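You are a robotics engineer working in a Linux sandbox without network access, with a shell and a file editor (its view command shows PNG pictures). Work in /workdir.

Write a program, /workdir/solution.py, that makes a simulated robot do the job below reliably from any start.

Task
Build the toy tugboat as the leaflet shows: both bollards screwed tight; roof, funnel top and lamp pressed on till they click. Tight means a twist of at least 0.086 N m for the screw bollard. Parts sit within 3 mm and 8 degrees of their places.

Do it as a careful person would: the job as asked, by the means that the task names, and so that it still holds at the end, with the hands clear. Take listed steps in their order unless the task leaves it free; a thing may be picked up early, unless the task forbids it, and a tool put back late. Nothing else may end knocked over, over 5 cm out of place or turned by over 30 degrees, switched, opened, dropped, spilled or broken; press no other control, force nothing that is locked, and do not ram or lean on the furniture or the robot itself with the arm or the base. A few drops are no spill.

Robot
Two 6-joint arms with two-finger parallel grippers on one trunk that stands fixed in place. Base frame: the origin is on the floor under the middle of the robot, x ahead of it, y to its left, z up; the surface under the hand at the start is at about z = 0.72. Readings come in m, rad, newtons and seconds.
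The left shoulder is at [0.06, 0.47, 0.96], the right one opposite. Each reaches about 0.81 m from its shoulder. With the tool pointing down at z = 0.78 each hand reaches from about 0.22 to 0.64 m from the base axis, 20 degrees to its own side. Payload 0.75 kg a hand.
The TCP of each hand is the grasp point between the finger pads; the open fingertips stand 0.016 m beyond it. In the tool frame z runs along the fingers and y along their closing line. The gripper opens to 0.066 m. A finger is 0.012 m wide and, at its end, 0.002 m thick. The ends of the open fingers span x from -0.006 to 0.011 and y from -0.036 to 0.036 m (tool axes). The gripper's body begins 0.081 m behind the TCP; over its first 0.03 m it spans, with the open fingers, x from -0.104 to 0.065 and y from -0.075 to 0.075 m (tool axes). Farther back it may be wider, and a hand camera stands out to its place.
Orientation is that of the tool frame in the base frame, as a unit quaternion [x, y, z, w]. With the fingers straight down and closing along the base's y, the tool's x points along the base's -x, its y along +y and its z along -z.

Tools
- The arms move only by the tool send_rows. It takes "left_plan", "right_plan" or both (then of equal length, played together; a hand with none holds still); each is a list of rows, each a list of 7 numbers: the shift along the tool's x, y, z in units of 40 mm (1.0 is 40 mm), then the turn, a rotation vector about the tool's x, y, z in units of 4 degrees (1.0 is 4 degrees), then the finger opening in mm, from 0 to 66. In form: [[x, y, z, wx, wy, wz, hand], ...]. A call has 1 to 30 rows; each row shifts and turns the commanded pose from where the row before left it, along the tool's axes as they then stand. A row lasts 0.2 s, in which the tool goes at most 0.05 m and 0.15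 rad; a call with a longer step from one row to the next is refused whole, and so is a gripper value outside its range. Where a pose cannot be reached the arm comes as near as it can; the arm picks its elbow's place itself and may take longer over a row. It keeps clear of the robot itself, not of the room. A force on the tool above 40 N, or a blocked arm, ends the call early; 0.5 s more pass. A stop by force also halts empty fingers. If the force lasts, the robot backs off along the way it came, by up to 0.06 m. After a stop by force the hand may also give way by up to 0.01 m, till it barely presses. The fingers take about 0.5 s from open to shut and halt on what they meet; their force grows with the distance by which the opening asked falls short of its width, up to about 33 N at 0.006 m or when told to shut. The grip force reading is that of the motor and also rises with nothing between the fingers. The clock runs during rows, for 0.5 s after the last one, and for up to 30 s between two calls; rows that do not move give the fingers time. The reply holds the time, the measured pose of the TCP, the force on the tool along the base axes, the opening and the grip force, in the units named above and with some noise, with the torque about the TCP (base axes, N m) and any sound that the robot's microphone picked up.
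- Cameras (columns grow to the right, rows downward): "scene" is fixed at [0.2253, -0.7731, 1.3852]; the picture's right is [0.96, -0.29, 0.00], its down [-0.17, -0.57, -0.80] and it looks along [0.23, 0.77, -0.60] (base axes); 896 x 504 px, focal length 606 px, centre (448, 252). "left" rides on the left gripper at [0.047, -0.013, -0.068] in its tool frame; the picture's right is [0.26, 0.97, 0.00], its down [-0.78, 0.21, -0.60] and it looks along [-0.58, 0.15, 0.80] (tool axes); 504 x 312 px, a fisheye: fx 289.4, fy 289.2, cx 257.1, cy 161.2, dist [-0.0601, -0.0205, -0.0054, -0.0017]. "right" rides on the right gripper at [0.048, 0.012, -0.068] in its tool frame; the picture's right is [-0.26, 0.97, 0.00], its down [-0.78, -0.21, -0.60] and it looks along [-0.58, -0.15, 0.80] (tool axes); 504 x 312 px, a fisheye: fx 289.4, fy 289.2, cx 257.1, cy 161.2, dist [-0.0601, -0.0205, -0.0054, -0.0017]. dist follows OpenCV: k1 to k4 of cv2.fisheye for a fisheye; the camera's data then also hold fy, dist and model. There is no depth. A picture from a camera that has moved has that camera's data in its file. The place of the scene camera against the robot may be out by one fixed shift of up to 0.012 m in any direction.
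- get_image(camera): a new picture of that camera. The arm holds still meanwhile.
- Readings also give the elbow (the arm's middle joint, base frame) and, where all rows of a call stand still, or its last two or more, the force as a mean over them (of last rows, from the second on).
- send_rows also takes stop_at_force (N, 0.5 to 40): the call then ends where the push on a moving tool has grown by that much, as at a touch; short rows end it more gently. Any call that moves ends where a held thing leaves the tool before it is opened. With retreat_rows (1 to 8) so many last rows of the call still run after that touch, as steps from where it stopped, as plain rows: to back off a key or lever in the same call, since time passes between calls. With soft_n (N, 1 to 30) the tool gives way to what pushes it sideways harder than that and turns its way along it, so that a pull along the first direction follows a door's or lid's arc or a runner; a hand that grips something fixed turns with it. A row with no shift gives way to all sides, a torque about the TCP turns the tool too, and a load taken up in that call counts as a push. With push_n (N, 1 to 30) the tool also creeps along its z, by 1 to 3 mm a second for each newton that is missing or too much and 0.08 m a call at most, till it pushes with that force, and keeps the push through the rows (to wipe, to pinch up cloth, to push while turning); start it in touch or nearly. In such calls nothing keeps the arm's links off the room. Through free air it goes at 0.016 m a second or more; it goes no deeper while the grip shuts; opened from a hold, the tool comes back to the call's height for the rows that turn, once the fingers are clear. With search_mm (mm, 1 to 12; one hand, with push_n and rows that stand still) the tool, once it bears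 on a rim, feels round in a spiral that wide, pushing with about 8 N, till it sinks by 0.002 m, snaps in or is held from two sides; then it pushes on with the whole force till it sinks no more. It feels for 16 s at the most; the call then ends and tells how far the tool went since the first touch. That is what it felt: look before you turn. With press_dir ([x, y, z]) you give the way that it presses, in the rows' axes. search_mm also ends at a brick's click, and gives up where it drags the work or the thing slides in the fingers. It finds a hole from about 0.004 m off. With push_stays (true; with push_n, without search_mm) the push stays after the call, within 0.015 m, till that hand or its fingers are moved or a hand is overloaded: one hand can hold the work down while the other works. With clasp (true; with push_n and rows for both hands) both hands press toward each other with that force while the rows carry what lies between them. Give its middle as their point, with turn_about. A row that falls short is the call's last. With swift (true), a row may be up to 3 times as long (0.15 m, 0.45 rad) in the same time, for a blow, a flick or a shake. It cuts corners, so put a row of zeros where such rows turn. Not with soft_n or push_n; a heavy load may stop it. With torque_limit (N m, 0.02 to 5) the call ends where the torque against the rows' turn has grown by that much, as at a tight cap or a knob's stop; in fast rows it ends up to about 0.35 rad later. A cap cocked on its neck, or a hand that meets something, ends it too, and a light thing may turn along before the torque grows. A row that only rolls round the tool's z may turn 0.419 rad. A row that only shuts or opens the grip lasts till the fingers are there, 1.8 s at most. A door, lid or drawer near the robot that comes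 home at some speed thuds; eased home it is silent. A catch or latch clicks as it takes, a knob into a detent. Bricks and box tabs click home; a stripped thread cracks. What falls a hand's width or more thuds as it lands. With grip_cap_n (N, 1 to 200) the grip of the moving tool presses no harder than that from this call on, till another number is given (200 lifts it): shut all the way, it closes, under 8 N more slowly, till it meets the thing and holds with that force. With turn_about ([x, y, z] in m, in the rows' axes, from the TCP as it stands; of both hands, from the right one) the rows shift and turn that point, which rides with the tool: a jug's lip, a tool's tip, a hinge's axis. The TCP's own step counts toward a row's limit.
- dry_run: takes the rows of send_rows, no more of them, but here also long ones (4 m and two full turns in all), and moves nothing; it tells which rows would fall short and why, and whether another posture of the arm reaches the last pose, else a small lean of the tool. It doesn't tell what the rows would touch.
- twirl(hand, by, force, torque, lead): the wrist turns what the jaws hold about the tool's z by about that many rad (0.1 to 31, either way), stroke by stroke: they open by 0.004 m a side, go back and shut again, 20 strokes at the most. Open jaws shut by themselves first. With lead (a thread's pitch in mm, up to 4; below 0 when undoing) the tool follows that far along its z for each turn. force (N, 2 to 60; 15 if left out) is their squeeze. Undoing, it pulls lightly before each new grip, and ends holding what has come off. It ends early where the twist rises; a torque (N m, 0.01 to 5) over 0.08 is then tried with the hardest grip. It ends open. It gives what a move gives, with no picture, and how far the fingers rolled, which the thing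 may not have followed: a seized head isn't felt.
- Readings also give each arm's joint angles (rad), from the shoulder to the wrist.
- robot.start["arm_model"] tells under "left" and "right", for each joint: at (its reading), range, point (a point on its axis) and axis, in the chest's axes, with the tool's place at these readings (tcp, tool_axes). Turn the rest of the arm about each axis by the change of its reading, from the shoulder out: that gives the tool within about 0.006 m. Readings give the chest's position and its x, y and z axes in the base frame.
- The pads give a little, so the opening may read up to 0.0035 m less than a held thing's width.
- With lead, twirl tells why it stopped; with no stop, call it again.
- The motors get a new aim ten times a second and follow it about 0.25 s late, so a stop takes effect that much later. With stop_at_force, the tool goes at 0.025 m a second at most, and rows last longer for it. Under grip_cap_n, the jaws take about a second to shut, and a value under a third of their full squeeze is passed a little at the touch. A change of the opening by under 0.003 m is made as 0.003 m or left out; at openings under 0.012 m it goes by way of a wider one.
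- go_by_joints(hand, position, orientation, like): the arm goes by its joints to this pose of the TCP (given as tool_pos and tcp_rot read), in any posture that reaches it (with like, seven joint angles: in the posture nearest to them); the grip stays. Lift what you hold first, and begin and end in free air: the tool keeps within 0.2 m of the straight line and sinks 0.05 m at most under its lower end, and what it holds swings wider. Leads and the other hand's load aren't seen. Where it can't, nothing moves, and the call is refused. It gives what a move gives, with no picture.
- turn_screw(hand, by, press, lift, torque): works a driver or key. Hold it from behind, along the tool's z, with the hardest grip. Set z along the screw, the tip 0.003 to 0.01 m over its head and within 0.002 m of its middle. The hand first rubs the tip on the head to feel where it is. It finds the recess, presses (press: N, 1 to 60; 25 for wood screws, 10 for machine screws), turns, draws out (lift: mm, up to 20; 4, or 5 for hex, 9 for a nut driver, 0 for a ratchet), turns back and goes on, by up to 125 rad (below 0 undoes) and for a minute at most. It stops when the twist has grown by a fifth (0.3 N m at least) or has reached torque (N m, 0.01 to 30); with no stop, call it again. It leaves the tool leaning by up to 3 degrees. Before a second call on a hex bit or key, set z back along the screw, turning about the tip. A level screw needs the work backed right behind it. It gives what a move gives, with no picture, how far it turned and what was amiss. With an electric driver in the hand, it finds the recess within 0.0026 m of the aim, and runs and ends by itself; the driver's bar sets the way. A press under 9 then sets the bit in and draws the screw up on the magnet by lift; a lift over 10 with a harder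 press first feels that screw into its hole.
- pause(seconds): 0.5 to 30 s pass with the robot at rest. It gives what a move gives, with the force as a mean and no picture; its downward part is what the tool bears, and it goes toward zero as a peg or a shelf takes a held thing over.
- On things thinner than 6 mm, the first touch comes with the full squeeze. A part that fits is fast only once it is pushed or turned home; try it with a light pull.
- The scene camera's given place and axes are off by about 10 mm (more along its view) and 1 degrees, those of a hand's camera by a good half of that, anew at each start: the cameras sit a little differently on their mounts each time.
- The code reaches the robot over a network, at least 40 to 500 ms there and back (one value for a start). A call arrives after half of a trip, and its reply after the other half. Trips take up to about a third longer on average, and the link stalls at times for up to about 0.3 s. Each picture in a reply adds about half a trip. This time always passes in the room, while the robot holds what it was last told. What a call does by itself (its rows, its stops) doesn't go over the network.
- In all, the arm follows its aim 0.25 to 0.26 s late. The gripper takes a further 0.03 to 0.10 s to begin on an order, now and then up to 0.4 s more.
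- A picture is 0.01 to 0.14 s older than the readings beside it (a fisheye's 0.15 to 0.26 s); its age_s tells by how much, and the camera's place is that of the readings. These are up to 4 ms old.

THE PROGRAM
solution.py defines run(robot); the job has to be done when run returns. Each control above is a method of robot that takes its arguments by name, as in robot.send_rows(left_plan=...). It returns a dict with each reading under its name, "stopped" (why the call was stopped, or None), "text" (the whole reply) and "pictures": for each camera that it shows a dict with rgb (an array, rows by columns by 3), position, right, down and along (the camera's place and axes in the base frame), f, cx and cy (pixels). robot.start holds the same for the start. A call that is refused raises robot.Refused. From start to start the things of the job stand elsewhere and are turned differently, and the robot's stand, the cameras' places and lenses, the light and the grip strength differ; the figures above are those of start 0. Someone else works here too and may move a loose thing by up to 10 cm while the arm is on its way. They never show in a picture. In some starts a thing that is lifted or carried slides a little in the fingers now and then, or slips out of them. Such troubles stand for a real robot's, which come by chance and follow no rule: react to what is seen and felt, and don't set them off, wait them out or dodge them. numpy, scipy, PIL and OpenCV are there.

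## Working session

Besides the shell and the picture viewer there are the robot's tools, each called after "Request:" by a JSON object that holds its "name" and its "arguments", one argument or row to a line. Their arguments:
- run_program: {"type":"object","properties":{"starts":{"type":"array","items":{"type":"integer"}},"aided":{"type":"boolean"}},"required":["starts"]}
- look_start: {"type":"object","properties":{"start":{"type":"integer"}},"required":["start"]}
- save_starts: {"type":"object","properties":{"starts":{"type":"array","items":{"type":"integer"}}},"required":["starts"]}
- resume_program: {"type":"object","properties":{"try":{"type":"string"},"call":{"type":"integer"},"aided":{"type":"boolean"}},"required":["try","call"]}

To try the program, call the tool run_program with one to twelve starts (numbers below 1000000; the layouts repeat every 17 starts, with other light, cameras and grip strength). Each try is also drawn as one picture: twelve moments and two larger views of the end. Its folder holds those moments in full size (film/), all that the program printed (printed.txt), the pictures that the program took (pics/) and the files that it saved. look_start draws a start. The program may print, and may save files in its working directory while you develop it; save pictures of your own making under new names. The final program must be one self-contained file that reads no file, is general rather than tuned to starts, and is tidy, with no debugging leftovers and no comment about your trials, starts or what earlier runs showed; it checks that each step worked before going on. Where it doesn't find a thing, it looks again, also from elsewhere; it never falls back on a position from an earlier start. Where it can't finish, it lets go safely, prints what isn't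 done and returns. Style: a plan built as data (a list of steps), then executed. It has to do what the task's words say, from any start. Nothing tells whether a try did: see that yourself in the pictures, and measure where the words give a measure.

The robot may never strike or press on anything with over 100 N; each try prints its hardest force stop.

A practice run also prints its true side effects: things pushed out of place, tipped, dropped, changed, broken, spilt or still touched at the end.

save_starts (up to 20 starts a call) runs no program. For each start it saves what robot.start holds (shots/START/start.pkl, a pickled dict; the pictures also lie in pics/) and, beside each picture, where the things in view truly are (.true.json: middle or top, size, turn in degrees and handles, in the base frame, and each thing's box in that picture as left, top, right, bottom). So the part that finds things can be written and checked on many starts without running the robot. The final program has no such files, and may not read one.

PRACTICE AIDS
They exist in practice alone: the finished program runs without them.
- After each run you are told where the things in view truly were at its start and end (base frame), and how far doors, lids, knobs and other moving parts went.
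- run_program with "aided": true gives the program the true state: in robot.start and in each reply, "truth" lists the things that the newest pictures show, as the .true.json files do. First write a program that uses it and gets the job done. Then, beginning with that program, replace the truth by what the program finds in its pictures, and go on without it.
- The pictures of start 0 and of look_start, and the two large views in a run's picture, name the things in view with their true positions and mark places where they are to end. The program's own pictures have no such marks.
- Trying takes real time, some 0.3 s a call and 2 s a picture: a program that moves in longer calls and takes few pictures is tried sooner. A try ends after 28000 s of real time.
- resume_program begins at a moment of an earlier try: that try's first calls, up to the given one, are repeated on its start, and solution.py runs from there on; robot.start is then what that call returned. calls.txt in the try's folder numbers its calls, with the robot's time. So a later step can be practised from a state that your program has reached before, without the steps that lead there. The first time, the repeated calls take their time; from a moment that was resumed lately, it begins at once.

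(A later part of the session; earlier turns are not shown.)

```bash
cd /workdir/src; cat plan.py job.py
```

```text
from bench import *
# ---------------------------------------------------------------- choosing grips

FINGER_TOLL = np.array([np.inf, 14, 6, 2, 0.7, 0.2, 0])
PALM_TOLL = np.array([np.inf, np.inf, 30, 10, 4, 1, 0])
RELAY_TOLL, CRAMPED, SWING_STEP = 7.0, 10.0, 0.13
STROKES = ((40 * MM, 7 * MM, 0.0), (40 * MM, 5 * MM, 1.5), (22 * MM, 3.3 * MM, 5.0))
FINGER_END = np.concatenate([np.linspace(*FINGERS[1].vertices[edge], 100) for edge in FINGERS[1].edges[FINGERS[1].sharp]])
FINGER_END = FINGER_END[np.unique(np.round(FINGER_END / (0.5 * MM)), axis=0, return_index=True)[1]]
FINGER_END = FINGER_END[FINGER_END[:, 2] > 0]
PUSH_TURNS = Rotation.from_euler("ZYZ", np.random.default_rng(0).uniform((-1.2, 2.0, -np.pi), (1.2, np.pi, np.pi), (90000, 3))).as_matrix()
PICK_GAP, RELEASE_GAP, PICK_RISE = 4 * MM, 2 * MM, 30 * MM


def strain(arm, tools):
    """The toll for holding the tool in some poses; it grows near the ends of the joints' travel and near poses that failed."""
    joints = arm.joints_at(tools)
    near = np.stack([(joints[..., 1] - 1.12) / 0.11, (0.75 - joints[..., 2]) / 0.39, (0.7 - joints[..., 4]) / 0.44,
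                     (joints[..., 4] - 1.7) / 0.4, (np.abs(joints[..., 3]) - 1.3) / 1.1, (np.abs(joints[..., 5]) - 2.2) / 0.75], -1)
    toll = 4 * (np.maximum(near, 0) ** 2).sum(-1) + 3 * (1 + tools[..., 2, 2]) + 0.05 * joints[..., 5] ** 2
    for pose in arm.shunned:
        close = np.linalg.norm(tools[..., :2, 3] - pose[:2, 3], axis=-1) < 0.02
        toll += 4 * close * np.exp(-((tools[..., :3, :3] - pose[:3, :3]) ** 2).sum((-1, -2)) / 0.2)
    return np.where(((joints > JOINT_LOW) & (joints < JOINT_HIGH)).all(-1), toll, np.inf)


class Grips:
    """Ways to hold a part: poses of the tool in the part's frame, each with a width and a toll."""

    def __init__(self, kind, given=None):
        given = given or [(tool, pinch.width, pinch.toll) for pinch in kind.pinches for tool in pinch.tools]
        self.kind, self.twins = kind, np.array(kind.twins)
        self.tools, self.widths, self.tolls = map(np.array, zip(*given))

    def possible(self, pose):
        """The pairs of a twin and a grip in which the hand comes from above and keeps clear of the part itself."""
        part = Part(self.kind, frame(rot=pose[:3, :3]))
        tools = part.pose @ self.twins[:, None] @ self.tools
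        twin, grip = np.nonzero((tools[..., 2, 2] < -0.2) & (np.abs(tools[..., 2, 1]) < 0.36))
        alone = Ground([part], floor=-1, corner=(-0.17, -0.17), size=(340, 340))
        toll = self.tolls[grip] + 25 * np.maximum(np.abs(tools[twin, grip, 2, 1]) - 0.13, 0)
        for width in np.unique(self.widths[grip]):
            some, opening = self.widths[grip] == width, width + 2 * PICK_GAP
            poses = tools[twin[some], grip[some]]
            palm = np.concatenate([PALM_POINTS, PALM_POINTS * (1, -1, 1), paired(KNUCKLE_POINTS, opening)])
            toll[some] += PALM_TOLL[alone.room(poses, palm)] + np.where(alone.room(poses, paired(FINGER_POINTS, opening)), 0, np.inf)
        keep = np.isfinite(toll)
        return twin[keep], grip[keep], toll[keep]


class Station:
    """A part's pose, with the least toll and the best twin for each arm and grip there."""

    def __init__(self, arms, grips, pose, rise=PICK_RISE, gap=PICK_GAP, possible=None):
        self.arms, self.grips, self.pose, self.gap = arms, grips, pose, gap
        self.twin, self.grip, toll = possible or grips.possible(pose)
        self.tools = pose @ grips.twins[self.twin] @ grips.tools[self.grip]
        self.tolls = np.array([toll + (strain(arm, self.tools) + strain(arm, lifted(self.tools, rise))) / 2 for arm in arms])

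    def among(self, ground):
        """Add the toll for coming near other things."""
        for arm, tolls in zip(self.arms, self.tolls):
            for width in np.unique(self.grips.widths):
                some, opening = np.isfinite(tolls) & (self.grips.widths[self.grip] == width), width + 2 * self.gap
                tolls[some] += FINGER_TOLL[ground.room(self.tools[some], paired(FINGER_POINTS, opening))]
                some &= np.isfinite(tolls)
                tolls[some] += PALM_TOLL[ground.room(self.tools[some], palm_points(arm, opening))]
        return self

    @property
    def least(self):
        least = np.full((len(self.arms), len(self.grips.tools)), np.inf)
        for row, tolls in zip(least, self.tolls):
            np.minimum.at(row, self.grip, tolls)
        return least

    def best_twin(self, arm, grip):
        return self.grips.twins[self.twin[np.where(self.grip == grip, self.tolls[arm], np.inf).argmin()]]


class Move:
    """One carry of a part: by which arm, in which grip, and to which spot on the board if not to its seat."""

    def __init__(self, part, start, end, relay=None, extra=0.0):
        tolls = start.least + end.least
        arm, grip = np.unravel_index(tolls.argmin(), tolls.shape)
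        self.part, self.relay, self.toll = part, relay, tolls.min() + extra
        if np.isfinite(self.toll):
            self.arm, self.width = start.arms[arm], start.grips.widths[grip]
            self.tool = start.best_twin(arm, grip) @ start.grips.tools[grip]


def free_spots(bench, ground, kind, rest):
    """Poses in which a part, lying as in `rest`, can be put down on the board with room around it."""
    on_end = abs(rest[2, 2]) > 0.9
    yaws = np.radians(np.arange(0, 360 / kind.repeats if on_end else 360, 30))
    rest = frame(rot=rest[:3, :3])
    rest = shifted(rest, -UP * carry(rest, kind.shape.vertices)[:, 2].min())
    places = [frame((x, y, 0), rot_z(yaw)) for x in np.arange(-0.28, 0.281, 0.035) for y in np.arange(-0.15, 0.151, 0.03) for yaw in yaws]
    places = np.array(places) @ rest
    corners = np.array(list(np.ndindex(2, 2, 2))) * (kind.shape.high - kind.shape.low) + kind.shape.low
    placed = corners @ places[:, :3, :3].transpose(0, 2, 1) + places[:, None, :3, 3]
    poses = bench.board.pose @ places[(np.abs(placed[..., :2]) < BOARD.shape.high[:2] - 8 * MM).all((1, 2))]
    return poses[ground.room(lifted(poses, 0.014), kind.shape.skin(7 * MM)) == AMPLE]


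def best_spot(bench, ground, grips, arms, rests, toll_of, limit=np.inf):
    """The spot on the board for which `toll_of` its station is least."""
    stations = []
    for rest in rests:
        possible = grips.possible(rest)
        stations += [Station(arms, grips, pose, possible=possible) for pose in free_spots(bench, ground, grips.kind, rest)]
    bounds, best = [toll_of(station) for station in stations], (limit, None)
    for index in np.argsort(bounds)[:60]:
        if bounds[index] < best[0] - 0.5:
            best = min(best, (toll_of(stations[index].among(ground)), stations[index]), key=lambda pair: pair[0])
    return best[1]


def pick_toll(bench, part, ground):
    return Station(bench.arms, Grips(part.kind), part.pose).among(ground).least.min()


def plan_move(bench, part, seat, rise, coming=()):
    """The best next move of a part toward its seat: straight there, or to a spot where it can be gripped anew.

    With parts that are `coming` before it, the move is to a spot that they leave within reach."""
    grips, ground, arms = Grips(part.kind), bench.ground(part), bench.arms
    later = bench.ground(part, coming=coming) if coming else ground
    start, end = Station(arms, grips, part.pose).among(ground), Station(arms, grips, seat, rise, RELEASE_GAP).among(later)
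    move, first, last = Move(part, start, end, extra=np.inf if coming else 0.0), start.least, end.least
    limit = move.toll - RELAY_TOLL
    if limit > first.min() + last.min() + 1:
        rests = [rest for rest in part.kind.rests if rest[2, 2] > 0.9 or abs(rest[2, 2]) < 0.1 and not part.upright]
        for onward in (lambda least: (least + last).min(), lambda least: 50 + np.minimum(least.min(1), 9).sum()):
            spot = best_spot(bench, later, grips, arms, rests, lambda spot: (spot.least + first).min() + onward(spot.least), limit)
            if spot is not None:
                return Move(part, start, spot, spot.pose, RELAY_TOLL + onward(spot.least))
    return move


def plan_turn(bench, part, seat):
    """A grip in which a part can be turned on the spot toward a seat's heading, and by what share of the way."""
    grips, ground = Grips(part.kind), bench.ground(part)
    start, angle, choices = Station(bench.arms, grips, part.pose).among(ground), wrap(heading(seat) - heading(part.pose)), []
    for share in (1, 0.6, 0.3):
        end = Station(bench.arms, grips, spun(part.pose, angle * share, part.pose[:3, 3])).among(ground)
        choices.append((Move(part, start, end, extra=10 / share + 4 * abs(angle) * share), share))
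    move, share = min(choices, key=lambda choice: choice[0].toll)
    if not np.isfinite(move.toll):
        raise Setback(f"the {part.kind.name} cannot be turned")
    return move, share


def push_ends(bench, part, coming):
    """The shifts along the board that take a part to where it is easier to grip, with their tolls, the best first."""
    ground, later, grips = bench.ground(part), bench.ground(part, coming=coming), Grips(part.kind)
    skin, ends = part.shape.skin(4 * MM), []
    poses = [spun(part.pose, turn, part.middle) for turn in ((0,) if part.kind.repeats == ROUND and part.upright else (-0.25, 0.25))]
    possible = [grips.possible(pose) for pose in poses]

    def toll_at(shift, ground):
        return max(Station(bench.arms, grips, shifted(pose, shift), possible=ways).among(ground).least.min()
                   for pose, ways in zip(poses, possible))

    limit = toll_at(np.zeros(3), later) - 3
    for way in (rot_z(angle)[:, 0] for angle in np.radians(range(0, 360, 10))):
        before = np.inf
        for length in np.arange(0.02, 0.17, 0.015):
            room = ground.room(np.array([shifted(part.pose, way * gone + UP * 3 * MM) for gone in np.arange(0, length, 0.005)]), skin)
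            on_board = np.abs(carry(inverse(bench.board.pose), part.middle + way * length)) < BOARD.shape.high - 0.01
            if room.min() < min(room[0], 3) or not on_board[:2].all():
                break
            toll = toll_at(way * length, later)
            if coming and toll > RELAY_TOLL:
                toll = min(toll, toll_at(way * length, ground) + RELAY_TOLL)
            if toll < limit:
                ends.append((max(toll, min(before, toll + 10)) + 40 * length, way * length))
            if max(toll, before) < 3:
                break
            before = toll
    return sorted(ends, key=lambda end: end[0])


class Stroke:
    """The best way for a fingertip to push a part a little way along the board, or to draw it by its hollow.

    The tip goes `depth` below the part's top. A finger that leans over the part would ride up on it."""

    def __init__(self, arms, ground, part, shift, depth, limit):
        self.shift, self.depth, self.toll, self.arm = shift, depth, limit, None
        self.ground, self.alone = ground, Ground([part], floor=-1, corner=part.middle[:2] - 0.17, size=(340, 340))
        way, middle = unit(shift), np.append(part.middle[:2], part.top - depth)
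        rear = middle + way * (((carry(part.pose, part.shape.vertices) - middle) @ way).min() - 2.5 * MM)
        for arm, side in ((arm, side) for side in (0, -0.55, 0.55, -1, 1) for arm in arms):
            opening, turns = abs(side) * WIDE_OPEN, rot_z(arm.bearing(middle)) @ PUSH_TURNS
            ends = paired(FINGER_END, opening)
            ends = ends[ends[:, 1] * side >= 0]
            turns = turns[arm.reaches(frames(middle - turns @ ends.mean(0), turns))][:3000]
            rise, ahead = turns[:, 2] @ ends.T, way @ turns @ ends.T
            lowest = rise.min(1)
            rise -= lowest[:, None]
            below, level, above = (np.where(rise < depth + more * MM, ahead, -1) for more in (-1.5, 0, 1.5))
            overhang = 10 * np.maximum((above.max(1) - below.max(1)) / (3 * MM) - 0.3, 0) ** 2
            self.weigh(arm, opening, turns, ends[level.argmax(1)], rear - np.outer(lowest, UP), overhang, 0.0)
            if part.upright and part.kind.hollow and depth < 4 * MM:
                tips = (rise < depth) @ ends / (rise < depth).sum(1, keepdims=True)
                spare = part.kind.hollow - 2 * MM - (np.linalg.norm(ends - tips[:, None], axis=2) * (rise < depth)).max(1)
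                spots = middle + np.outer(spare / 2, way) - np.outer(lowest, UP)
                self.weigh(arm, opening, turns, tips, spots, np.where(spare > 0, overhang + 1, np.inf), depth + MM)

    def weigh(self, arm, opening, turns, tips, spots, extra, dip):
        """Try turns of the tool, each with a tip over a spot and the tool's origin at the height of that spot."""
        tools = frames(spots - (turns @ tips[..., None])[..., 0] * (1, 1, 0), turns)
        tolls, fingers = np.zeros(len(tools)), paired(FINGER_POINTS, opening)
        for poses in (tools, tools + frame(self.shift) - np.eye(4)):
            toll = np.maximum(strain(arm, poses), strain(arm, lifted(poses, PICK_RISE))) + extra + (opening > 0)
            for table, points in ((FINGER_TOLL, fingers), (PALM_TOLL, palm_points(arm, opening))):
                some = np.maximum(toll, tolls) < self.toll
                toll[some] += table[self.ground.room(poses[some], points)]
            tolls = np.maximum(tolls, toll)
        some = np.flatnonzero(tolls < self.toll)
        some = some[self.alone.room(lifted(tools[some], dip), fingers) > 0]
        if len(some):
            best = some[tolls[some].argmin()]
            self.toll, self.arm, self.opening, self.tool, self.tip = tolls[best], arm, opening, tools[best], tips[best]
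            self.extra = extra[best], dip  #DEV


def plan_push(bench, part, coming=()):
    """The first of the strokes that take a part to where it can be gripped, or None."""
    ground, ends, best = bench.ground(part), push_ends(bench, part, coming), (np.inf, None)
    for first, depth, extra in STROKES:
        for end_toll, shift in ends[:8]:
            length, strokes = np.linalg.norm(shift), []
            stops = np.array([0, *np.linspace(min(first, length), length, int(max(length - first, 0) / STROKES[0][0] + 1.9))]) / length
            for start, stop in zip(stops, stops[1:]):
                there = Part(part.kind, shifted(part.pose, shift * start))
                strokes.append(Stroke(bench.arms, ground, there, shift * (stop - start), depth, best[0] - end_toll - extra - 0.5))
                if strokes[-1].arm is None:
                    break
            else:
                best = end_toll + extra + max(stroke.toll for stroke in strokes), strokes[0]
    return best[1]


def plan_swing(arms, ground, centre, opening):
    """The longest clockwise swing of a hand round an upright line: the arm, and its poses at steps of SWING_STEP."""
    swings = []
    for arm, tilt in ((arm, tilt) for arm in arms for tilt in np.radians(range(-20, 56, 5))):
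        yaws = arm.bearing(centre) + np.arange(np.pi, -np.pi, -SWING_STEP)
        poses = np.array([frame(centre, tool_turn(yaw, tilt)) @ frame(-PAD) for yaw in yaws])
        tolls = np.maximum(strain(arm, poses), strain(arm, lifted(poses, PICK_RISE)))
        free = np.flatnonzero(tolls < 6)
        free = free[(ground.room(poses[free], paired(FINGER_POINTS, opening)) > 3) & (ground.room(poses[free], palm_points(arm, opening)) > 4)]
        for good in (free[tolls[free] < limit] for limit in (1.5, 2.5, 4, 6)):
            for run in np.split(good, np.flatnonzero(np.diff(good) > 1) + 1):
                spare = max(len(run) - int(np.pi / SWING_STEP), 0) // 2
                run = run[spare:len(run) - spare]
                if len(run) > 6:
                    swings.append((len(run) * np.cos(tilt) - 3 * tolls[run].max(), arm, poses[run]))
    if not swings:
        raise Setback("no hand can swing round the bollard")
    return max(swings, key=lambda swing: swing[0])[1:]
from work import *
# ---------------------------------------------------------------- the job

TRIES = 7


class Job:
    """Works through the plan, and keeps count of the parts that are fitted."""

    def __init__(self, robot):
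        self.link = Link(robot)
        self.bench = Bench(self.link)
        self.hand, self.fitted, self.caught, self.astray = Hand(self.bench), {}, set(), []

    @property
    def undone(self):
        return [step for step in STEPS if self.fitted.get(step.name) not in self.bench.parts]

    def seat(self, step):
        return self.fitted[step.host].pose @ step.offset

    def persist(self, name, action, *arguments):
        """Do something, and after a setback get clear and take it up anew."""
        for count in range(TRIES):
            try:
                if count:
                    self.hand.recover()
                return action(*arguments)
            except Setback as trouble:
                note('!! setback', name, str(trouble))  #DEV
                print(f"{name}: {trouble}")
        raise Setback(f"{name} keeps going wrong")

    def survey(self):
        self.bench.survey()
        self.fitted["hull"] = self.bench.hull

    def shift(self, part, move, coming=()):
        """Make a planned move, but push a part that is too hemmed in for it; tells whether the part is now in the hand."""
        bench, hand = self.bench, self.hand
        stroke = plan_push(bench, part, coming) if pick_toll(bench, part, bench.ground(part)) > CRAMPED else None
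        if stroke:
            note(part.kind.name, 'push', stroke.arm.side, np.degrees(np.pi - lean(stroke.tool)), stroke.tip / MM, stroke.shift / MM, 'toll', stroke.toll, 'at', (carry(stroke.tool, stroke.tip) - part.middle) / MM)  #DEV
            hand.push(part, stroke)
        elif np.isfinite(move.toll):
            note(part.kind.name, move.arm.side, 'tilt', np.degrees(np.arctan2(-(part.pose @ move.tool)[2, 0], -(part.pose @ move.tool)[2, 2])), 'toll', move.toll, 'relay' * (move.relay is not None))  #DEV
            hand.take(move)
            if move.relay is not None:
                hand.set_down(move.relay)
        elif not coming:
            raise Setback(f"there is no way to grip the {part.kind.name}")
        return hand.part is part

    def clear_the_way(self):
        """Move the parts that would be hard to reach by the time they are needed."""
        bench, built = self.bench, {"hull": self.bench.hull}
        for index, step in enumerate(STEPS):
            seat, coming = built[step.host].pose @ step.offset, list(built.values())
            used = [part for part in bench.parts if not part.fitted and all(part.kind is not later.kind for later in STEPS[index:])]
            for _ in range(9):
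                bench.seek()
                tolls = {part: pick_toll(bench, part, bench.ground(part, *used, coming=coming)) for part in bench.loose(step.kind)}
                for part in [part for part, toll in tolls.items() if toll > 6][:2]:
                    if tolls[part] > min(pick_toll(bench, part, bench.ground(part)) + 4, CRAMPED):
                        self.shift(part, plan_move(bench, part, seat, step.depth + HOVER + 4 * MM, coming), coming)
                        break
                else:
                    break
            built[step.name] = Part(step.kind, seat)

    def fetch(self, step):
        """Get a part for a step into the hand, in a grip that suits its seat."""
        bench = self.bench
        for _ in range(8):
            bench.seek(everywhere=not bench.loose(step.kind))
            moves = [plan_move(bench, part, self.seat(step), step.depth + HOVER + 4 * MM) for part in bench.loose(step.kind)]
            if not moves:
                raise Setback(f"no {step.kind.name} is to be seen")
            move = min(moves, key=lambda move: move.toll)
            if self.shift(move.part, move):
                return move.part
        raise Setback(f"the {step.kind.name} cannot be gripped the right way")

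    def sits(self, part, step, fastened=False):
        """Look whether a part is in its seat, and turn it back if it has only swivelled.

        One that has yet to be screwed down may be on its way there."""
        above = step.rests * (step.fasten == "screw" and not fastened)
        for turns_left in range(4, -1, -1):
            if self.hand.sits(part, lambda: self.seat(step), above or min(step.depth, 5 * MM), above):
                return True
            seat = self.seat(step)
            in_seat = part in self.bench.parts and np.linalg.norm((part.pose - seat)[:3, 3]) < 3 * MM
            if not (turns_left and part.kind.swivels and in_seat and part.misfit(seat)[2] > 0.06):
                return False
            self.hand.turn_back(part, seat)

    def in_place(self, step):
        """The part that an earlier attempt has left in the seat or let fall into it, if there is one.

        One that has clicked or caught its thread is not pulled at again, as the boat would come with it."""
        bench, seat = self.bench, self.seat(step)
        if step.kind in bench.missing and any(np.linalg.norm((lead - seat[:3, 3])[:2]) < 0.04 for lead in bench.leads):
            bench.add(Part(step.kind, seat))
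        for part in bench.loose(step.kind):
            if min(part.misfit(seat)[0], np.hypot(*(part.pose - seat)[:2, 3])) < 4 * MM:
                self.hand.face(part)
                if self.sits(part, step) and step.fasten != "press" or step in self.caught and part in bench.parts:
                    return part
        self.caught.discard(step)

    def carry_out(self, step):
        note('STEP', step.name)  #DEV
        hand, part = self.hand, self.in_place(step)
        if not part:
            part = self.fetch(step)
            went_in = hand.put(step, lambda: self.seat(step), self.fitted[step.host])
            if step.fasten == "press" and went_in:
                self.caught.add(step)
            hand.let_go()
            if not self.sits(part, step):
                raise Setback(f"the {step.kind.name} does not sit in its place")
            if step.fasten == "press" and not went_in:
                raise Setback(f"the {step.kind.name} did not click")
        if step.fasten == "screw":
            self.caught.add(step)
            hand.screw(part, self.seat(step))
            if not self.sits(part, step, True):
                raise Setback("the bollard is not right down")
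        part.pose, part.fitted, self.fitted[step.name] = self.seat(step), True, part

    def inspect(self):
        """Look the boat over from both sides; a part that has left its place counts as lost."""
        bench, hand, shots = self.bench, self.hand, []
        for hand.arm in bench.arms:
            ground, eyes = bench.ground(), []
            for _ in range(2):
                joints = viewpoint(hand.arm, ground, bench.hull.pose[:3, 3] + (0, 0.02, 0.09), 0.25, eyes, 0.8)
                if joints is not None:
                    bench.travel(hand.arm, joints, ground)
                    shots.append(hand.look())
                    eyes.append(shots[-1].camera[:3, 3])
        note('inspect', *shots)  #DEV
        self.astray = []
        for step in STEPS:
            part = self.fitted[step.name]
            seat = part.pose
            worth, count = merit(shots, bench.parts, part, SEATED)
            note('  ', step.name, worth, count, np.array(part.misfit(seat)) / (MM, MM, np.pi / 180))  #DEV
            if count > 40 and (worth < LIKELY or (np.array(part.misfit(seat)) > (3 * MM, 3 * MM, 0.09)).any()):
                hand.face(part)
                if not self.sits(part, step, True):
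                    self.astray.append(step)
            part.pose = self.seat(step)

    def build(self):
        self.persist("survey", self.survey)
        self.persist("clearing the way", self.clear_the_way)
        for _ in range(2):
            for step in self.undone:
                self.persist(step.name, self.carry_out, step)
            self.persist("inspection", self.inspect)
            if not self.undone:
                break

    def wind_up(self):
        self.hand.recover()
        for arm in self.bench.arms:
            self.bench.park(arm)


def run(robot):
    job = Job(robot)
    for action in (job.build, lambda: job.persist("winding up", job.wind_up)):
        try:
            action()
        except Setback as trouble:
            print(f"Giving up: {trouble}.")
    faults = [step.name for step in STEPS if step in job.undone + job.astray]
    print(f"Not done: {', '.join(faults)}." if faults else "The tugboat is built.")
```

```bash
cd /workdir/src; cat work.py
```

```text
from steps import *
# ---------------------------------------------------------------- picking and placing

STANDING = np.array([3 * MM, 0.4 * MM, 0.2 * MM, 0.012, 0.006, 0.012])
STEADY = np.array([0.3 * MM, 0.3 * MM, 0.4 * MM, 0.012, 0.008, 0.012])
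SLIPPING = np.array([1 * MM, 0.3 * MM, 3 * MM, 0.012, 0.06, 0.012])
SLIPS = ((0, 0, 0), (0, 4, 0), (0, -4, 0), (3, 0, 0), (-3, 0, 0), (0, 0, 0.15), (0, 0, -0.15))
SEATED = np.array([1.5 * MM] * 3 + [0.03, 0.03, 0.05])
ON_STUD = np.array([0.7 * MM, 0.7 * MM, 4 * MM, 0.01, 0.01, 0.01])
STIFF, TIGHT, THREAD, SCREW_GRIP, SCREW_GAP = 0.13, 0.18, 1.25 * MM / (2 * np.pi), 20, 5 * MM
PRESSES = (8, 13, 18, 24, 30, 37, 45, 53)
OFFERS = level([(0, 0), (0, 0), (1.4, 0), (-1.4, 0), (0, 1.2), (0, -1.2), (0, 0), (2.6, 0), (-2.6, 0), (1.4, 1.4), (-1.4, -1.4)], 0) * MM
CENTRE, HOVER = np.zeros((1, 3)), 22 * MM


class Hand:
    """The arm at work, the part that it holds, and the pose that it is steering for."""

    def __init__(self, bench):
        self.bench, self.arm, self.part = bench, None, None
        self.hold, self.width, self.share = np.eye(4), 0.0, 0.0
        self.goal, self.marks, self.owed = np.eye(4), CENTRE, 0.0

    @property
    def load(self):
        return carry(self.hold, self.part.shape.skin(5 * MM)) if self.part else NOTHING

    @property
    def points(self):
        return np.concatenate([hand_points(self.arm, self.width if self.part else self.arm.grip), self.load])

    @property
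    def aside(self):
        return self.arm.offset(self.goal, self.marks)[0]

    @property
    def height(self):
        return self.arm.offset(self.goal, self.marks)[1]

    @property
    def emptied(self):
        return self.part is not None and self.arm.opening < self.width - 4 * MM

    def find_in_hand(self, shot, spread, starts):
        """The best fit of the held part from some starts, each a shift across the fingers, a shift down and a pitch."""
        tool, part = self.arm.pose, self.part
        pad = frame(carry(tool, PAD), tool_turn(np.arctan2(-tool[0, 1], tool[1, 1]), 0))
        company, found = around(self.bench.parts, part), []
        for across, down, pitch in starts:
            start = pad @ frame((across * MM, 0, down * MM), rot_y(pitch)) @ inverse(pad) @ tool @ self.hold
            for part.pose in swivelled([shot], part, start):
                share = fit([shot], company, [part], spread, (8, 5, 3, 2) if len(starts) > 1 else (3, 2), pad, True)[0]
                moved = step_of(inverse(pad) @ part.pose @ inverse(tool @ self.hold) @ pad)
                found.append((share - 0.01 * np.linalg.norm(moved / (MM, MM, MM, 0.05, 0.05, 0.05)), inverse(tool) @ part.pose))
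                found[-1] += (moved,)  #DEV
        note('    in hand', len(starts), *max(found, key=lambda trial: trial[0])[::2])  #DEV
        return max(found, key=lambda trial: trial[0])[:2]

    def look(self, *doubtful, **options):
        """Take a picture; a part in the hand is found anew in it, and counts as having slid only if that plainly shows."""
        arm, part = self.arm, self.part
        if not part:
            return self.bench.look(arm, *doubtful, **options)
        if self.emptied:
            raise Setback(f"the {part.kind.name} has slipped out")
        part.pose = arm.pose @ self.hold
        shot = self.bench.look(arm, part, *doubtful, **options)
        if not self.share:
            self.share, self.hold = self.find_in_hand(shot, STANDING, [(across, 0, 0) for across in (0, -2.5, 2.5)])
        else:
            share, hold = self.find_in_hand(shot, STEADY, [(0, 0, 0)])
            if share < max(self.share - 0.12, 0.4):
                better, slid = self.find_in_hand(shot, SLIPPING, SLIPS)
                before, after = (shot.picture.project(carry(inverse(arm.mount) @ each, part.shape.vertices)) for each in (hold, slid))
                note('    slid?', better - share, np.linalg.norm(after - before, axis=1).mean())  #DEV
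                if better > share + 0.05 and np.linalg.norm(after - before, axis=1).mean() > 4:
                    hold = slid
            self.hold = hold
        part.pose = arm.pose @ self.hold
        note('  look', shot.quality, 'trim', step_of(inverse(arm.pose) @ arm.trim @ arm.pose), 'host', shot.moved, shot)  #DEV
        return shot

    def confirm(self, part, spread=NEARBY * (0.5, 0.5, 1, 1, 1, 0.3)):
        """See that a part is where it is thought to be, and correct its place."""
        before = part.pose  #DEV
        shot = self.look(part)
        worth, count = merit([shot], self.bench.parts, part, spread, (12, 8, 5, 3, 2))
        note('  look', shot.quality, 'trim', step_of(inverse(self.arm.pose) @ self.arm.trim @ self.arm.pose), 'part', (worth, count), step_of(inverse(before) @ part.pose), shot.moved, shot)  #DEV
        if worth < LIKELY and count > 25:
            self.bench.lose(part)
            raise Setback(f"the {part.kind.name} is not where it was")

    def face(self, part, *eyes):
        """Bring a camera before a part, from another side than some eyes; tells whether one can get there."""
        ground = self.bench.ground()
        for arm in (self.arm, *self.bench.arms):
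            joints = arm and viewpoint(arm, ground, part.middle, max(0.16, 1.5 * part.shape.radius), eyes, 0.85)
            if joints is not None:
                self.arm, arm.grip = arm, WIDE_OPEN
                self.bench.travel(arm, joints, ground)
                return True
        return False

    def sits(self, part, place, short, above=0.0):
        """Find a part that is in its place, `short` of it or where it was left; tells whether it sits, or is up to `above` higher."""
        bench, left, shots = self.bench, part.pose, [self.look(part)]
        for slack in (1.0, 1.4):
            seat, trials = place(), []
            for part.pose in (*swivelled(shots, part, seat), lifted(seat, short), left):
                trials.append((merit(shots, bench.parts, part, SEATED)[0], part.pose))
            worth, part.pose = max(trials, key=lambda trial: trial[0])
            aside, height, turn = part.misfit(seat)
            note('  sits?', np.array([t[0] for t in trials]) * 100, aside / MM, height / MM, np.degrees(turn), shots[-1].moved, shots[-1])  #DEV
            if worth * slack > 0.8 and max(aside, height - above, -height) < 1.8 * MM * slack and turn < 0.07 * slack:
                return True
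            if slack == 1 and self.face(part, shots[0].camera[:3, 3]):
                shots.append(self.look(part))
        if worth < LIKELY:
            bench.lose(part)
        return False

    def clearance(self, goal, ground, least):
        """How far above a pose the hand and its load are clear of everything, as far as the arm reaches."""
        heights = np.arange(least, 0.12, 0.005)
        poses = np.array([lifted(goal, height) for height in heights])
        count = max(int(np.cumprod(self.arm.reaches(poses)).sum()), 1)
        return heights[ground.room(poses[:count], self.points).argmax()]

    def vantage(self, goal, ground, height):
        """A pose above the goal, drawn back so that the camera sees where the fingers are going."""
        above, tilt = lifted(goal, height), np.pi - lean(goal)
        backward = unit(-goal[:3, 2] * (1, 1, 0)) * min(height * np.tan(max(tilt - 0.25, 0)), 0.04) * (goal[2, 0] < 0)
        for share in (1, 0.5):
            poses = np.array([shifted(above, backward * share * k) for k in (0, 0.5, 1)])
            room = ground.room(poses, self.points)
            if self.arm.reaches(poses).all() and room.min() == room[0]:
                return poses[-1]
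        return above

    def opening_for(self, pose, width, ground):
        """The opening that leaves the fingers about as much room on their outer sides as toward a part between them."""
        openings = np.minimum(width + 2 * np.array([2.5, 4, 6, 8]) * MM, WIDE_OPEN)
        rooms = [ground.room(pose[None], paired(FINGER_POINTS, opening))[0] for opening in openings]
        return openings[np.minimum((openings - width) / 2, np.array([0, 1, 2, 3, 5, 8, 8])[rooms] * MM).argmax()]

    def approach(self, goal, least):
        """Go to where the camera sees a goal from above; gives the height over the goal."""
        ground = self.bench.ground(self.part)
        height = self.clearance(goal, ground, least)
        joints = self.arm.joints_at(self.vantage(goal, ground, height))
        if not np.isfinite(joints).all():
            raise Setback(f"the {self.arm.side} arm is too short")
        self.bench.travel(self.arm, joints, ground, self.load)
        return height

    def come_down(self, goal, marks, start, end):
        """Go over the goal at one height and straight down to another."""
        self.goal, self.marks, self.owed = goal, marks, 0.0
        self.arm.follow(self.arm.lines(lifted(goal, start), lifted(goal, end)), settle=3 if self.part else 1)

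    def steer(self, drop=0.0, circle=0.0):
        """Steer for the goal, and keep count of how far the arm has fallen short on its way down: that is how hard it pushes."""
        before = self.height
        self.arm.steer(self.goal, self.marks, drop, circle)
        sunk = max(before - self.height, 0)
        self.owed = max(drop - sunk + self.owed * (sunk < max(0.6 * drop, 1.5 * MM)), 0)
        note('    steer', drop / MM, circle / MM, (carry(self.arm.pose, self.marks) - carry(self.goal, self.marks)).mean(0) / MM, self.aside / MM, 'owed', self.owed / MM, 'F', self.arm.force)  #DEV

    def centre(self, within, times=3):
        for _ in range(times):
            if self.aside > within:
                self.steer()

    def lower(self, height, give=5 * MM, stride=10 * MM, guided=-1.0):
        """Go down till the marks are at a height over their places, or till the arm is held up by `give`.

        Below the height `guided` the seat leads the part, and the goal gives way to it."""
        before = self.height
        for _ in range(40):
            gap, sunk, before = self.height - height, before - self.height, self.height
            if gap < 0.7 * MM or self.owed > give + (sunk > 2 * MM) * (stride - give - 1.5 * MM):
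                break
            self.steer(np.clip(gap - self.owed, 1.5 * MM, stride - self.owed))
            if self.height < guided:
                self.goal = shifted(self.goal, (carry(self.arm.pose, self.marks) - carry(self.goal, self.marks)).mean(0) * (0.3, 0.3, 0))

    def rise(self, least=25 * MM):
        """Go straight up till all is clear, and back to where the place just left shows."""
        arm, start, ground = self.arm, self.arm.pose, self.bench.ground(self.part)
        height = self.clearance(start, ground, least)
        try:
            path = arm.lines(lifted(start, height), self.vantage(start, ground, height), pace=0.7)
        except Setback:
            path = arm.path_to(arm.joints, raised(arm, arm.joints, start[2, 3] + height), 0.5)
        arm.follow(path, free=False, settle=0 if self.part else 2)

    def close_on(self, move):
        """Bring the fingers down beside a part and shut them on it; by a lying pennant they go right down to its flag."""
        arm, part = move.arm, move.part
        self.arm, arm.grip = arm, self.opening_for(part.pose @ move.tool, move.width, self.bench.ground(part))
        height = self.approach(part.pose @ move.tool, PICK_RISE)
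        self.confirm(part)
        goal = part.pose @ move.tool
        arm.shunned.append(goal)
        self.come_down(goal, PAD + np.outer((-0.5, 0.5), (0, move.width, 0)), height, min(part.top - carry(goal, PAD)[2] + 8 * MM, height - 10 * MM))
        self.centre(max((arm.grip - move.width) / 4, 1.5 * MM))
        self.lower(-MM if part.kind is PENNANT and not part.upright else MM)
        self.centre(1.5 * MM, 1)
        if self.height > 3 * MM:
            raise Setback(f"the fingers did not get down beside the {part.kind.name}")
        arm.set_grip(0, grip_cap_n=200)
        note('  gripped', arm.opening / MM, move.width / MM, self.aside / MM, self.height / MM)  #DEV
        if not -5 * MM < arm.opening - move.width < 2 * MM:
            raise Setback(f"the fingers did not close on the {part.kind.name}")

    def take(self, move):
        """Grip a part, see how it sits in the fingers, and lift it."""
        self.close_on(move)
        miss = step_of(frame(-PAD) @ inverse(self.arm.pose) @ self.goal @ frame(PAD)) * (1, 0, 1, 0, 1, 0)
        self.part, self.width, self.share = move.part, self.arm.opening + MM, 0.0
        self.hold = frame(PAD) @ nudge(miss) @ frame(-PAD) @ inverse(move.tool)
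        self.look(spread=DRIFT / 2)
        self.rise(PICK_RISE)
        self.arm.shunned.pop()

    def turn_back(self, part, seat):
        """Turn a part that has swivelled in its seat toward its proper heading, without lifting it."""
        move, share = plan_turn(self.bench, part, seat)
        self.close_on(move)
        arm, angle, axis = self.arm, wrap(heading(seat) - heading(part.pose)) * share, part.pose[:3, 3]
        note('  turn back', np.degrees(angle), share, move.toll)  #DEV
        self.goal, part.pose = spun(arm.pose, angle, axis), spun(part.pose, angle, axis)
        arm.follow(arm.lines(spun(arm.pose, angle / 2, axis), self.goal), free=False, settle=2)
        arm.ease_off()
        arm.set_grip(self.opening_for(arm.pose, move.width, self.bench.ground(part)))
        self.rise()
        arm.shunned.pop()

    @property
    def grips(self):
        return Grips(self.part.kind, [(inverse(self.hold), self.width, 0)])

    def bring(self, place, depth, marks, host=None):
        """Hold the part just over its place; gives a function that takes aim anew from a fresh picture."""
        station = Station([self.arm], self.grips, place(), depth + HOVER, RELEASE_GAP).among(self.bench.ground(self.part))
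        if not np.isfinite(station.least.min()):
            raise Setback(f"the {self.part.kind.name} cannot be placed as it is held")
        twin = station.best_twin(0, 0)

        def take_aim(spread=DRIFT / 2):
            self.look(spread=spread, host=host)
            self.goal, self.marks = place() @ twin @ inverse(self.hold), carry(self.hold @ inverse(twin), marks)

        height = self.approach(place() @ twin @ inverse(self.hold), depth + HOVER)
        take_aim(DRIFT)
        self.come_down(self.goal, self.marks, height, depth + 9 * MM)
        take_aim()
        return take_aim

    def insert(self, step, take_aim):
        """Lower the part into its seat, feeling round for the way in wherever it is held up; tells whether it went in."""
        self.centre(1.2 * MM)
        self.lower(step.depth + 3 * MM)
        self.centre(1.0 * MM, 1)
        for count in range(step.circles + 1):
            if count:
                if count % 3 == 0:
                    take_aim()
                self.steer(max(4.5 * MM - self.owed, MM * (self.owed < 7 * MM)), min(2 + count, 7) * MM)
            self.lower(step.rests - 3 * MM, 3 * MM, 5 * MM, step.depth - 3 * MM)
            if self.height < step.rests + (min(2.5 * MM, (step.depth - step.rests) / 2) if count else 0.7 * MM):
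                return self.aside < 6 * MM
        return False

    def press(self):
        """Push the part down ever harder, till it clicks."""
        arm, clicks, start = self.arm, self.arm.link.clicks, self.arm.pose
        for force in PRESSES:
            arm.push(start, self.marks.mean(0), force)
            note('  press', force, self.height / MM, self.aside / MM, arm.force, str({k: v for k, v in arm.link.reply.items() if not k.startswith(('left', 'right', 'chest', 'pictures', 'text', 'truth', 'clock', 'stopped'))}))  #DEV
            if arm.link.clicks > clicks or self.height < -6 * MM:
                break

    def put(self, step, place, host):
        """Put the held part in its place and, if that is asked, press it on; tells whether all went well.

        A part that is held up on its way in is lifted, and offered again a little to one side."""
        arm, clicks, take_aim = self.arm, self.arm.link.clicks, self.bring(place, step.depth, step.marks, host)
        offers, presses = OFFERS[:4] if step.circles else OFFERS, 0
        for count, offer in enumerate(offers):
            if count:
                arm.ease_off()
                self.come_down(self.goal, self.marks, step.depth + 8 * MM, step.depth + 8 * MM)
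                take_aim()
                self.goal = shifted(self.goal, rot_z(heading(self.goal)) @ offer)
            went_in = self.insert(step, take_aim)
            if step.fasten == "press":
                if arm.link.clicks == clicks and self.height < step.rests + 3.2 * MM and self.aside < 4 * MM:
                    self.press()
                    presses += 1
                went_in = arm.link.clicks > clicks
            note('  put', went_in, self.height / MM, self.aside / MM)  #DEV
            if went_in or presses > 1 or step.fasten != "press" and self.height < step.depth - 4 * MM and self.aside < 4 * MM:
                return went_in
        arm.shunned.append(self.goal)
        raise Setback(f"the {self.part.kind.name} did not go in")

    def let_go(self):
        arm, part = self.arm, self.part
        arm.ease_off()
        part.pose, self.part = arm.pose @ self.hold, None
        arm.set_grip(self.opening_for(arm.pose, self.width, self.bench.ground(part)))
        note('  opened', arm.opening / MM, arm.grip / MM, (arm.pose @ self.hold - part.pose)[:3, 3] / MM)  #DEV
        self.rise()

    def set_down(self, pose):
        part = self.part
        self.bring(lambda: pose, 0.0, CENTRE)
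        self.lower(-3 * MM, 2.5 * MM, 5 * MM)
        if self.height > 4.5 * MM:
            raise Setback(f"something is in the way of the {part.kind.name}")
        self.let_go()
        resting = self.goal @ self.hold
        part.pose = shifted(resting, (part.middle - carry(resting, part.shape.middle)) * (1, 1, 0))
        self.confirm(part)

    def put_away(self):
        """Put the held part on a free spot of the board, upright if the grip allows it."""
        part, here = self.part, self.arm.pose[:3, 3]
        for rests in (part.kind.rests[:1], part.kind.rests[1:]):
            spot = best_spot(self.bench, self.bench.ground(part), self.grips, [self.arm], rests,
                             lambda spot: spot.least.min() + 10 * np.linalg.norm(spot.pose[:3, 3] - here))
            if spot is not None:
                return self.set_down(spot.pose)
        self.goal, self.marks, self.owed = lifted(self.arm.pose, -0.3), PAD[None], 0.0
        self.lower(0.0, 3 * MM, 8 * MM)
        self.let_go()
        self.bench.lose(part)

    def recover(self):
        """After a setback: get clear of the work, with an empty hand."""
        arm = self.arm
        if arm is None:
            return
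        arm.ease_off()
        if self.emptied:
            self.bench.lose(self.part, carry(arm.pose, PAD))
            self.part = None
        if not self.part and arm.grip == 0:
            arm.set_grip(arm.opening + 6 * MM)
        if self.bench.ground(self.part).room(arm.pose[None], self.points)[0] < AMPLE:
            self.rise()
        if self.part:
            self.put_away()

    def push(self, part, stroke):
        """Move a part along the board with a fingertip, without bearing down on it, and find it again."""
        arm, before, count = stroke.arm, part.middle, int(np.linalg.norm(stroke.shift) / (8 * MM)) + 1
        self.arm, arm.grip = arm, stroke.opening
        height = self.approach(stroke.tool, PICK_RISE)
        self.confirm(part)
        arm.shunned.append(stroke.tool)
        self.come_down(shifted(stroke.tool, part.middle - before), stroke.tip[None], height, stroke.depth + 8 * MM)
        self.centre(1.2 * MM)
        self.lower(0.0)
        if self.height > 3 * MM:
            raise Setback(f"the finger did not get down to the {part.kind.name}")
        for ahead in [stroke.shift / count] * count + [0]:
            self.goal = shifted(self.goal, ahead)
            self.steer(min(self.height, 5 * MM - self.owed))
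        note('  pushed', self.height / MM, self.aside / MM, arm.force)  #DEV
        self.bench.lose(part, part.middle + stroke.shift)
        self.rise(PICK_RISE)
        self.bench.seek()
        if all(np.linalg.norm(other.middle - part.middle) > 5 * MM for other in self.bench.loose(part.kind)):
            arm.shunned.pop()

    def screw(self, part, seat):
        """Turn a bollard down its stud stroke by stroke till the twist rises, and then on till it reads TIGHT."""
        pinch = part.kind.pinches[0]
        opening = pinch.width + 2 * SCREW_GAP
        arm, swing = plan_swing(self.bench.arms, self.bench.ground(part), carry(seat, pinch.point), opening)
        self.arm, arm.grip = arm, opening
        arm.shunned.append(swing[0])
        height = self.approach(swing[0], PICK_RISE)
        self.confirm(part, ON_STUD)
        to_go, stiff, squeeze = max(part.pose[2, 3] - seat[2, 3], 0) / THREAD, False, SCREW_GRIP
        note('  screw', arm.side, len(swing), np.degrees(np.arccos(-swing[0][2, 2])), step_of(inverse(seat) @ part.pose), 'to go', to_go)  #DEV
        swing[:, :2, 3] += part.pose[:2, 3] - seat[:2, 3]
        self.come_down(swing[0], PAD[None], height, to_go * THREAD + 15 * MM)
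        self.centre(1.5 * MM)
        for _ in range(int((to_go + 5 * np.pi) / (len(swing) - 1) / SWING_STEP) + 5):
            poses = lifted(swing[:4] if stiff else swing, max(to_go - 1, 0) * THREAD)
            self.goal, self.owed = poses[0], 0.0
            self.lower(2 * MM)
            self.centre(2 * MM, 2)
            arm.set_grip(0, grip_cap_n=squeeze)
            if abs(arm.opening - pinch.width) > 2.5 * MM or self.height > 4.5 * MM:
                raise Setback("the fingers did not close on the bollard")
            poses = lifted(poses, min(self.height, 0))
            stopped = arm.turn(poses[1:], **{} if stiff else {"torque_limit": STIFF})
            at = np.linalg.norm(poses[:, :3, :3] - arm.pose[:3, :3], axis=(1, 2)).argmin()
            to_go, twist = to_go - at * SWING_STEP, arm.twist
            note('    stroke', at, 'to go', to_go, stopped, arm.twist, np.array(arm.offset(poses[at], self.marks)) / MM, arm.opening / MM, arm.force, 'TEST' * bool(stiff), str(arm.link.reply.get('heard')))  #DEV
            arm.ease_off()
            arm.set_grip(opening)
            arm.get_in_step()
            part.pose = lifted(seat, max(to_go, 0) * THREAD)
            if stiff and twist > TIGHT:
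                arm.shunned.pop()
                return self.rise()
            if stiff and twist > STIFF:
                squeeze = min(squeeze + 3, SCREW_GRIP + 9)
            stiff = stopped or twist > STIFF
            arm.follow(arm.joints_at(poses[list(range(at, -1, -1)) + [0]]), free=False)
        raise Setback("the bollard did not come tight")
```

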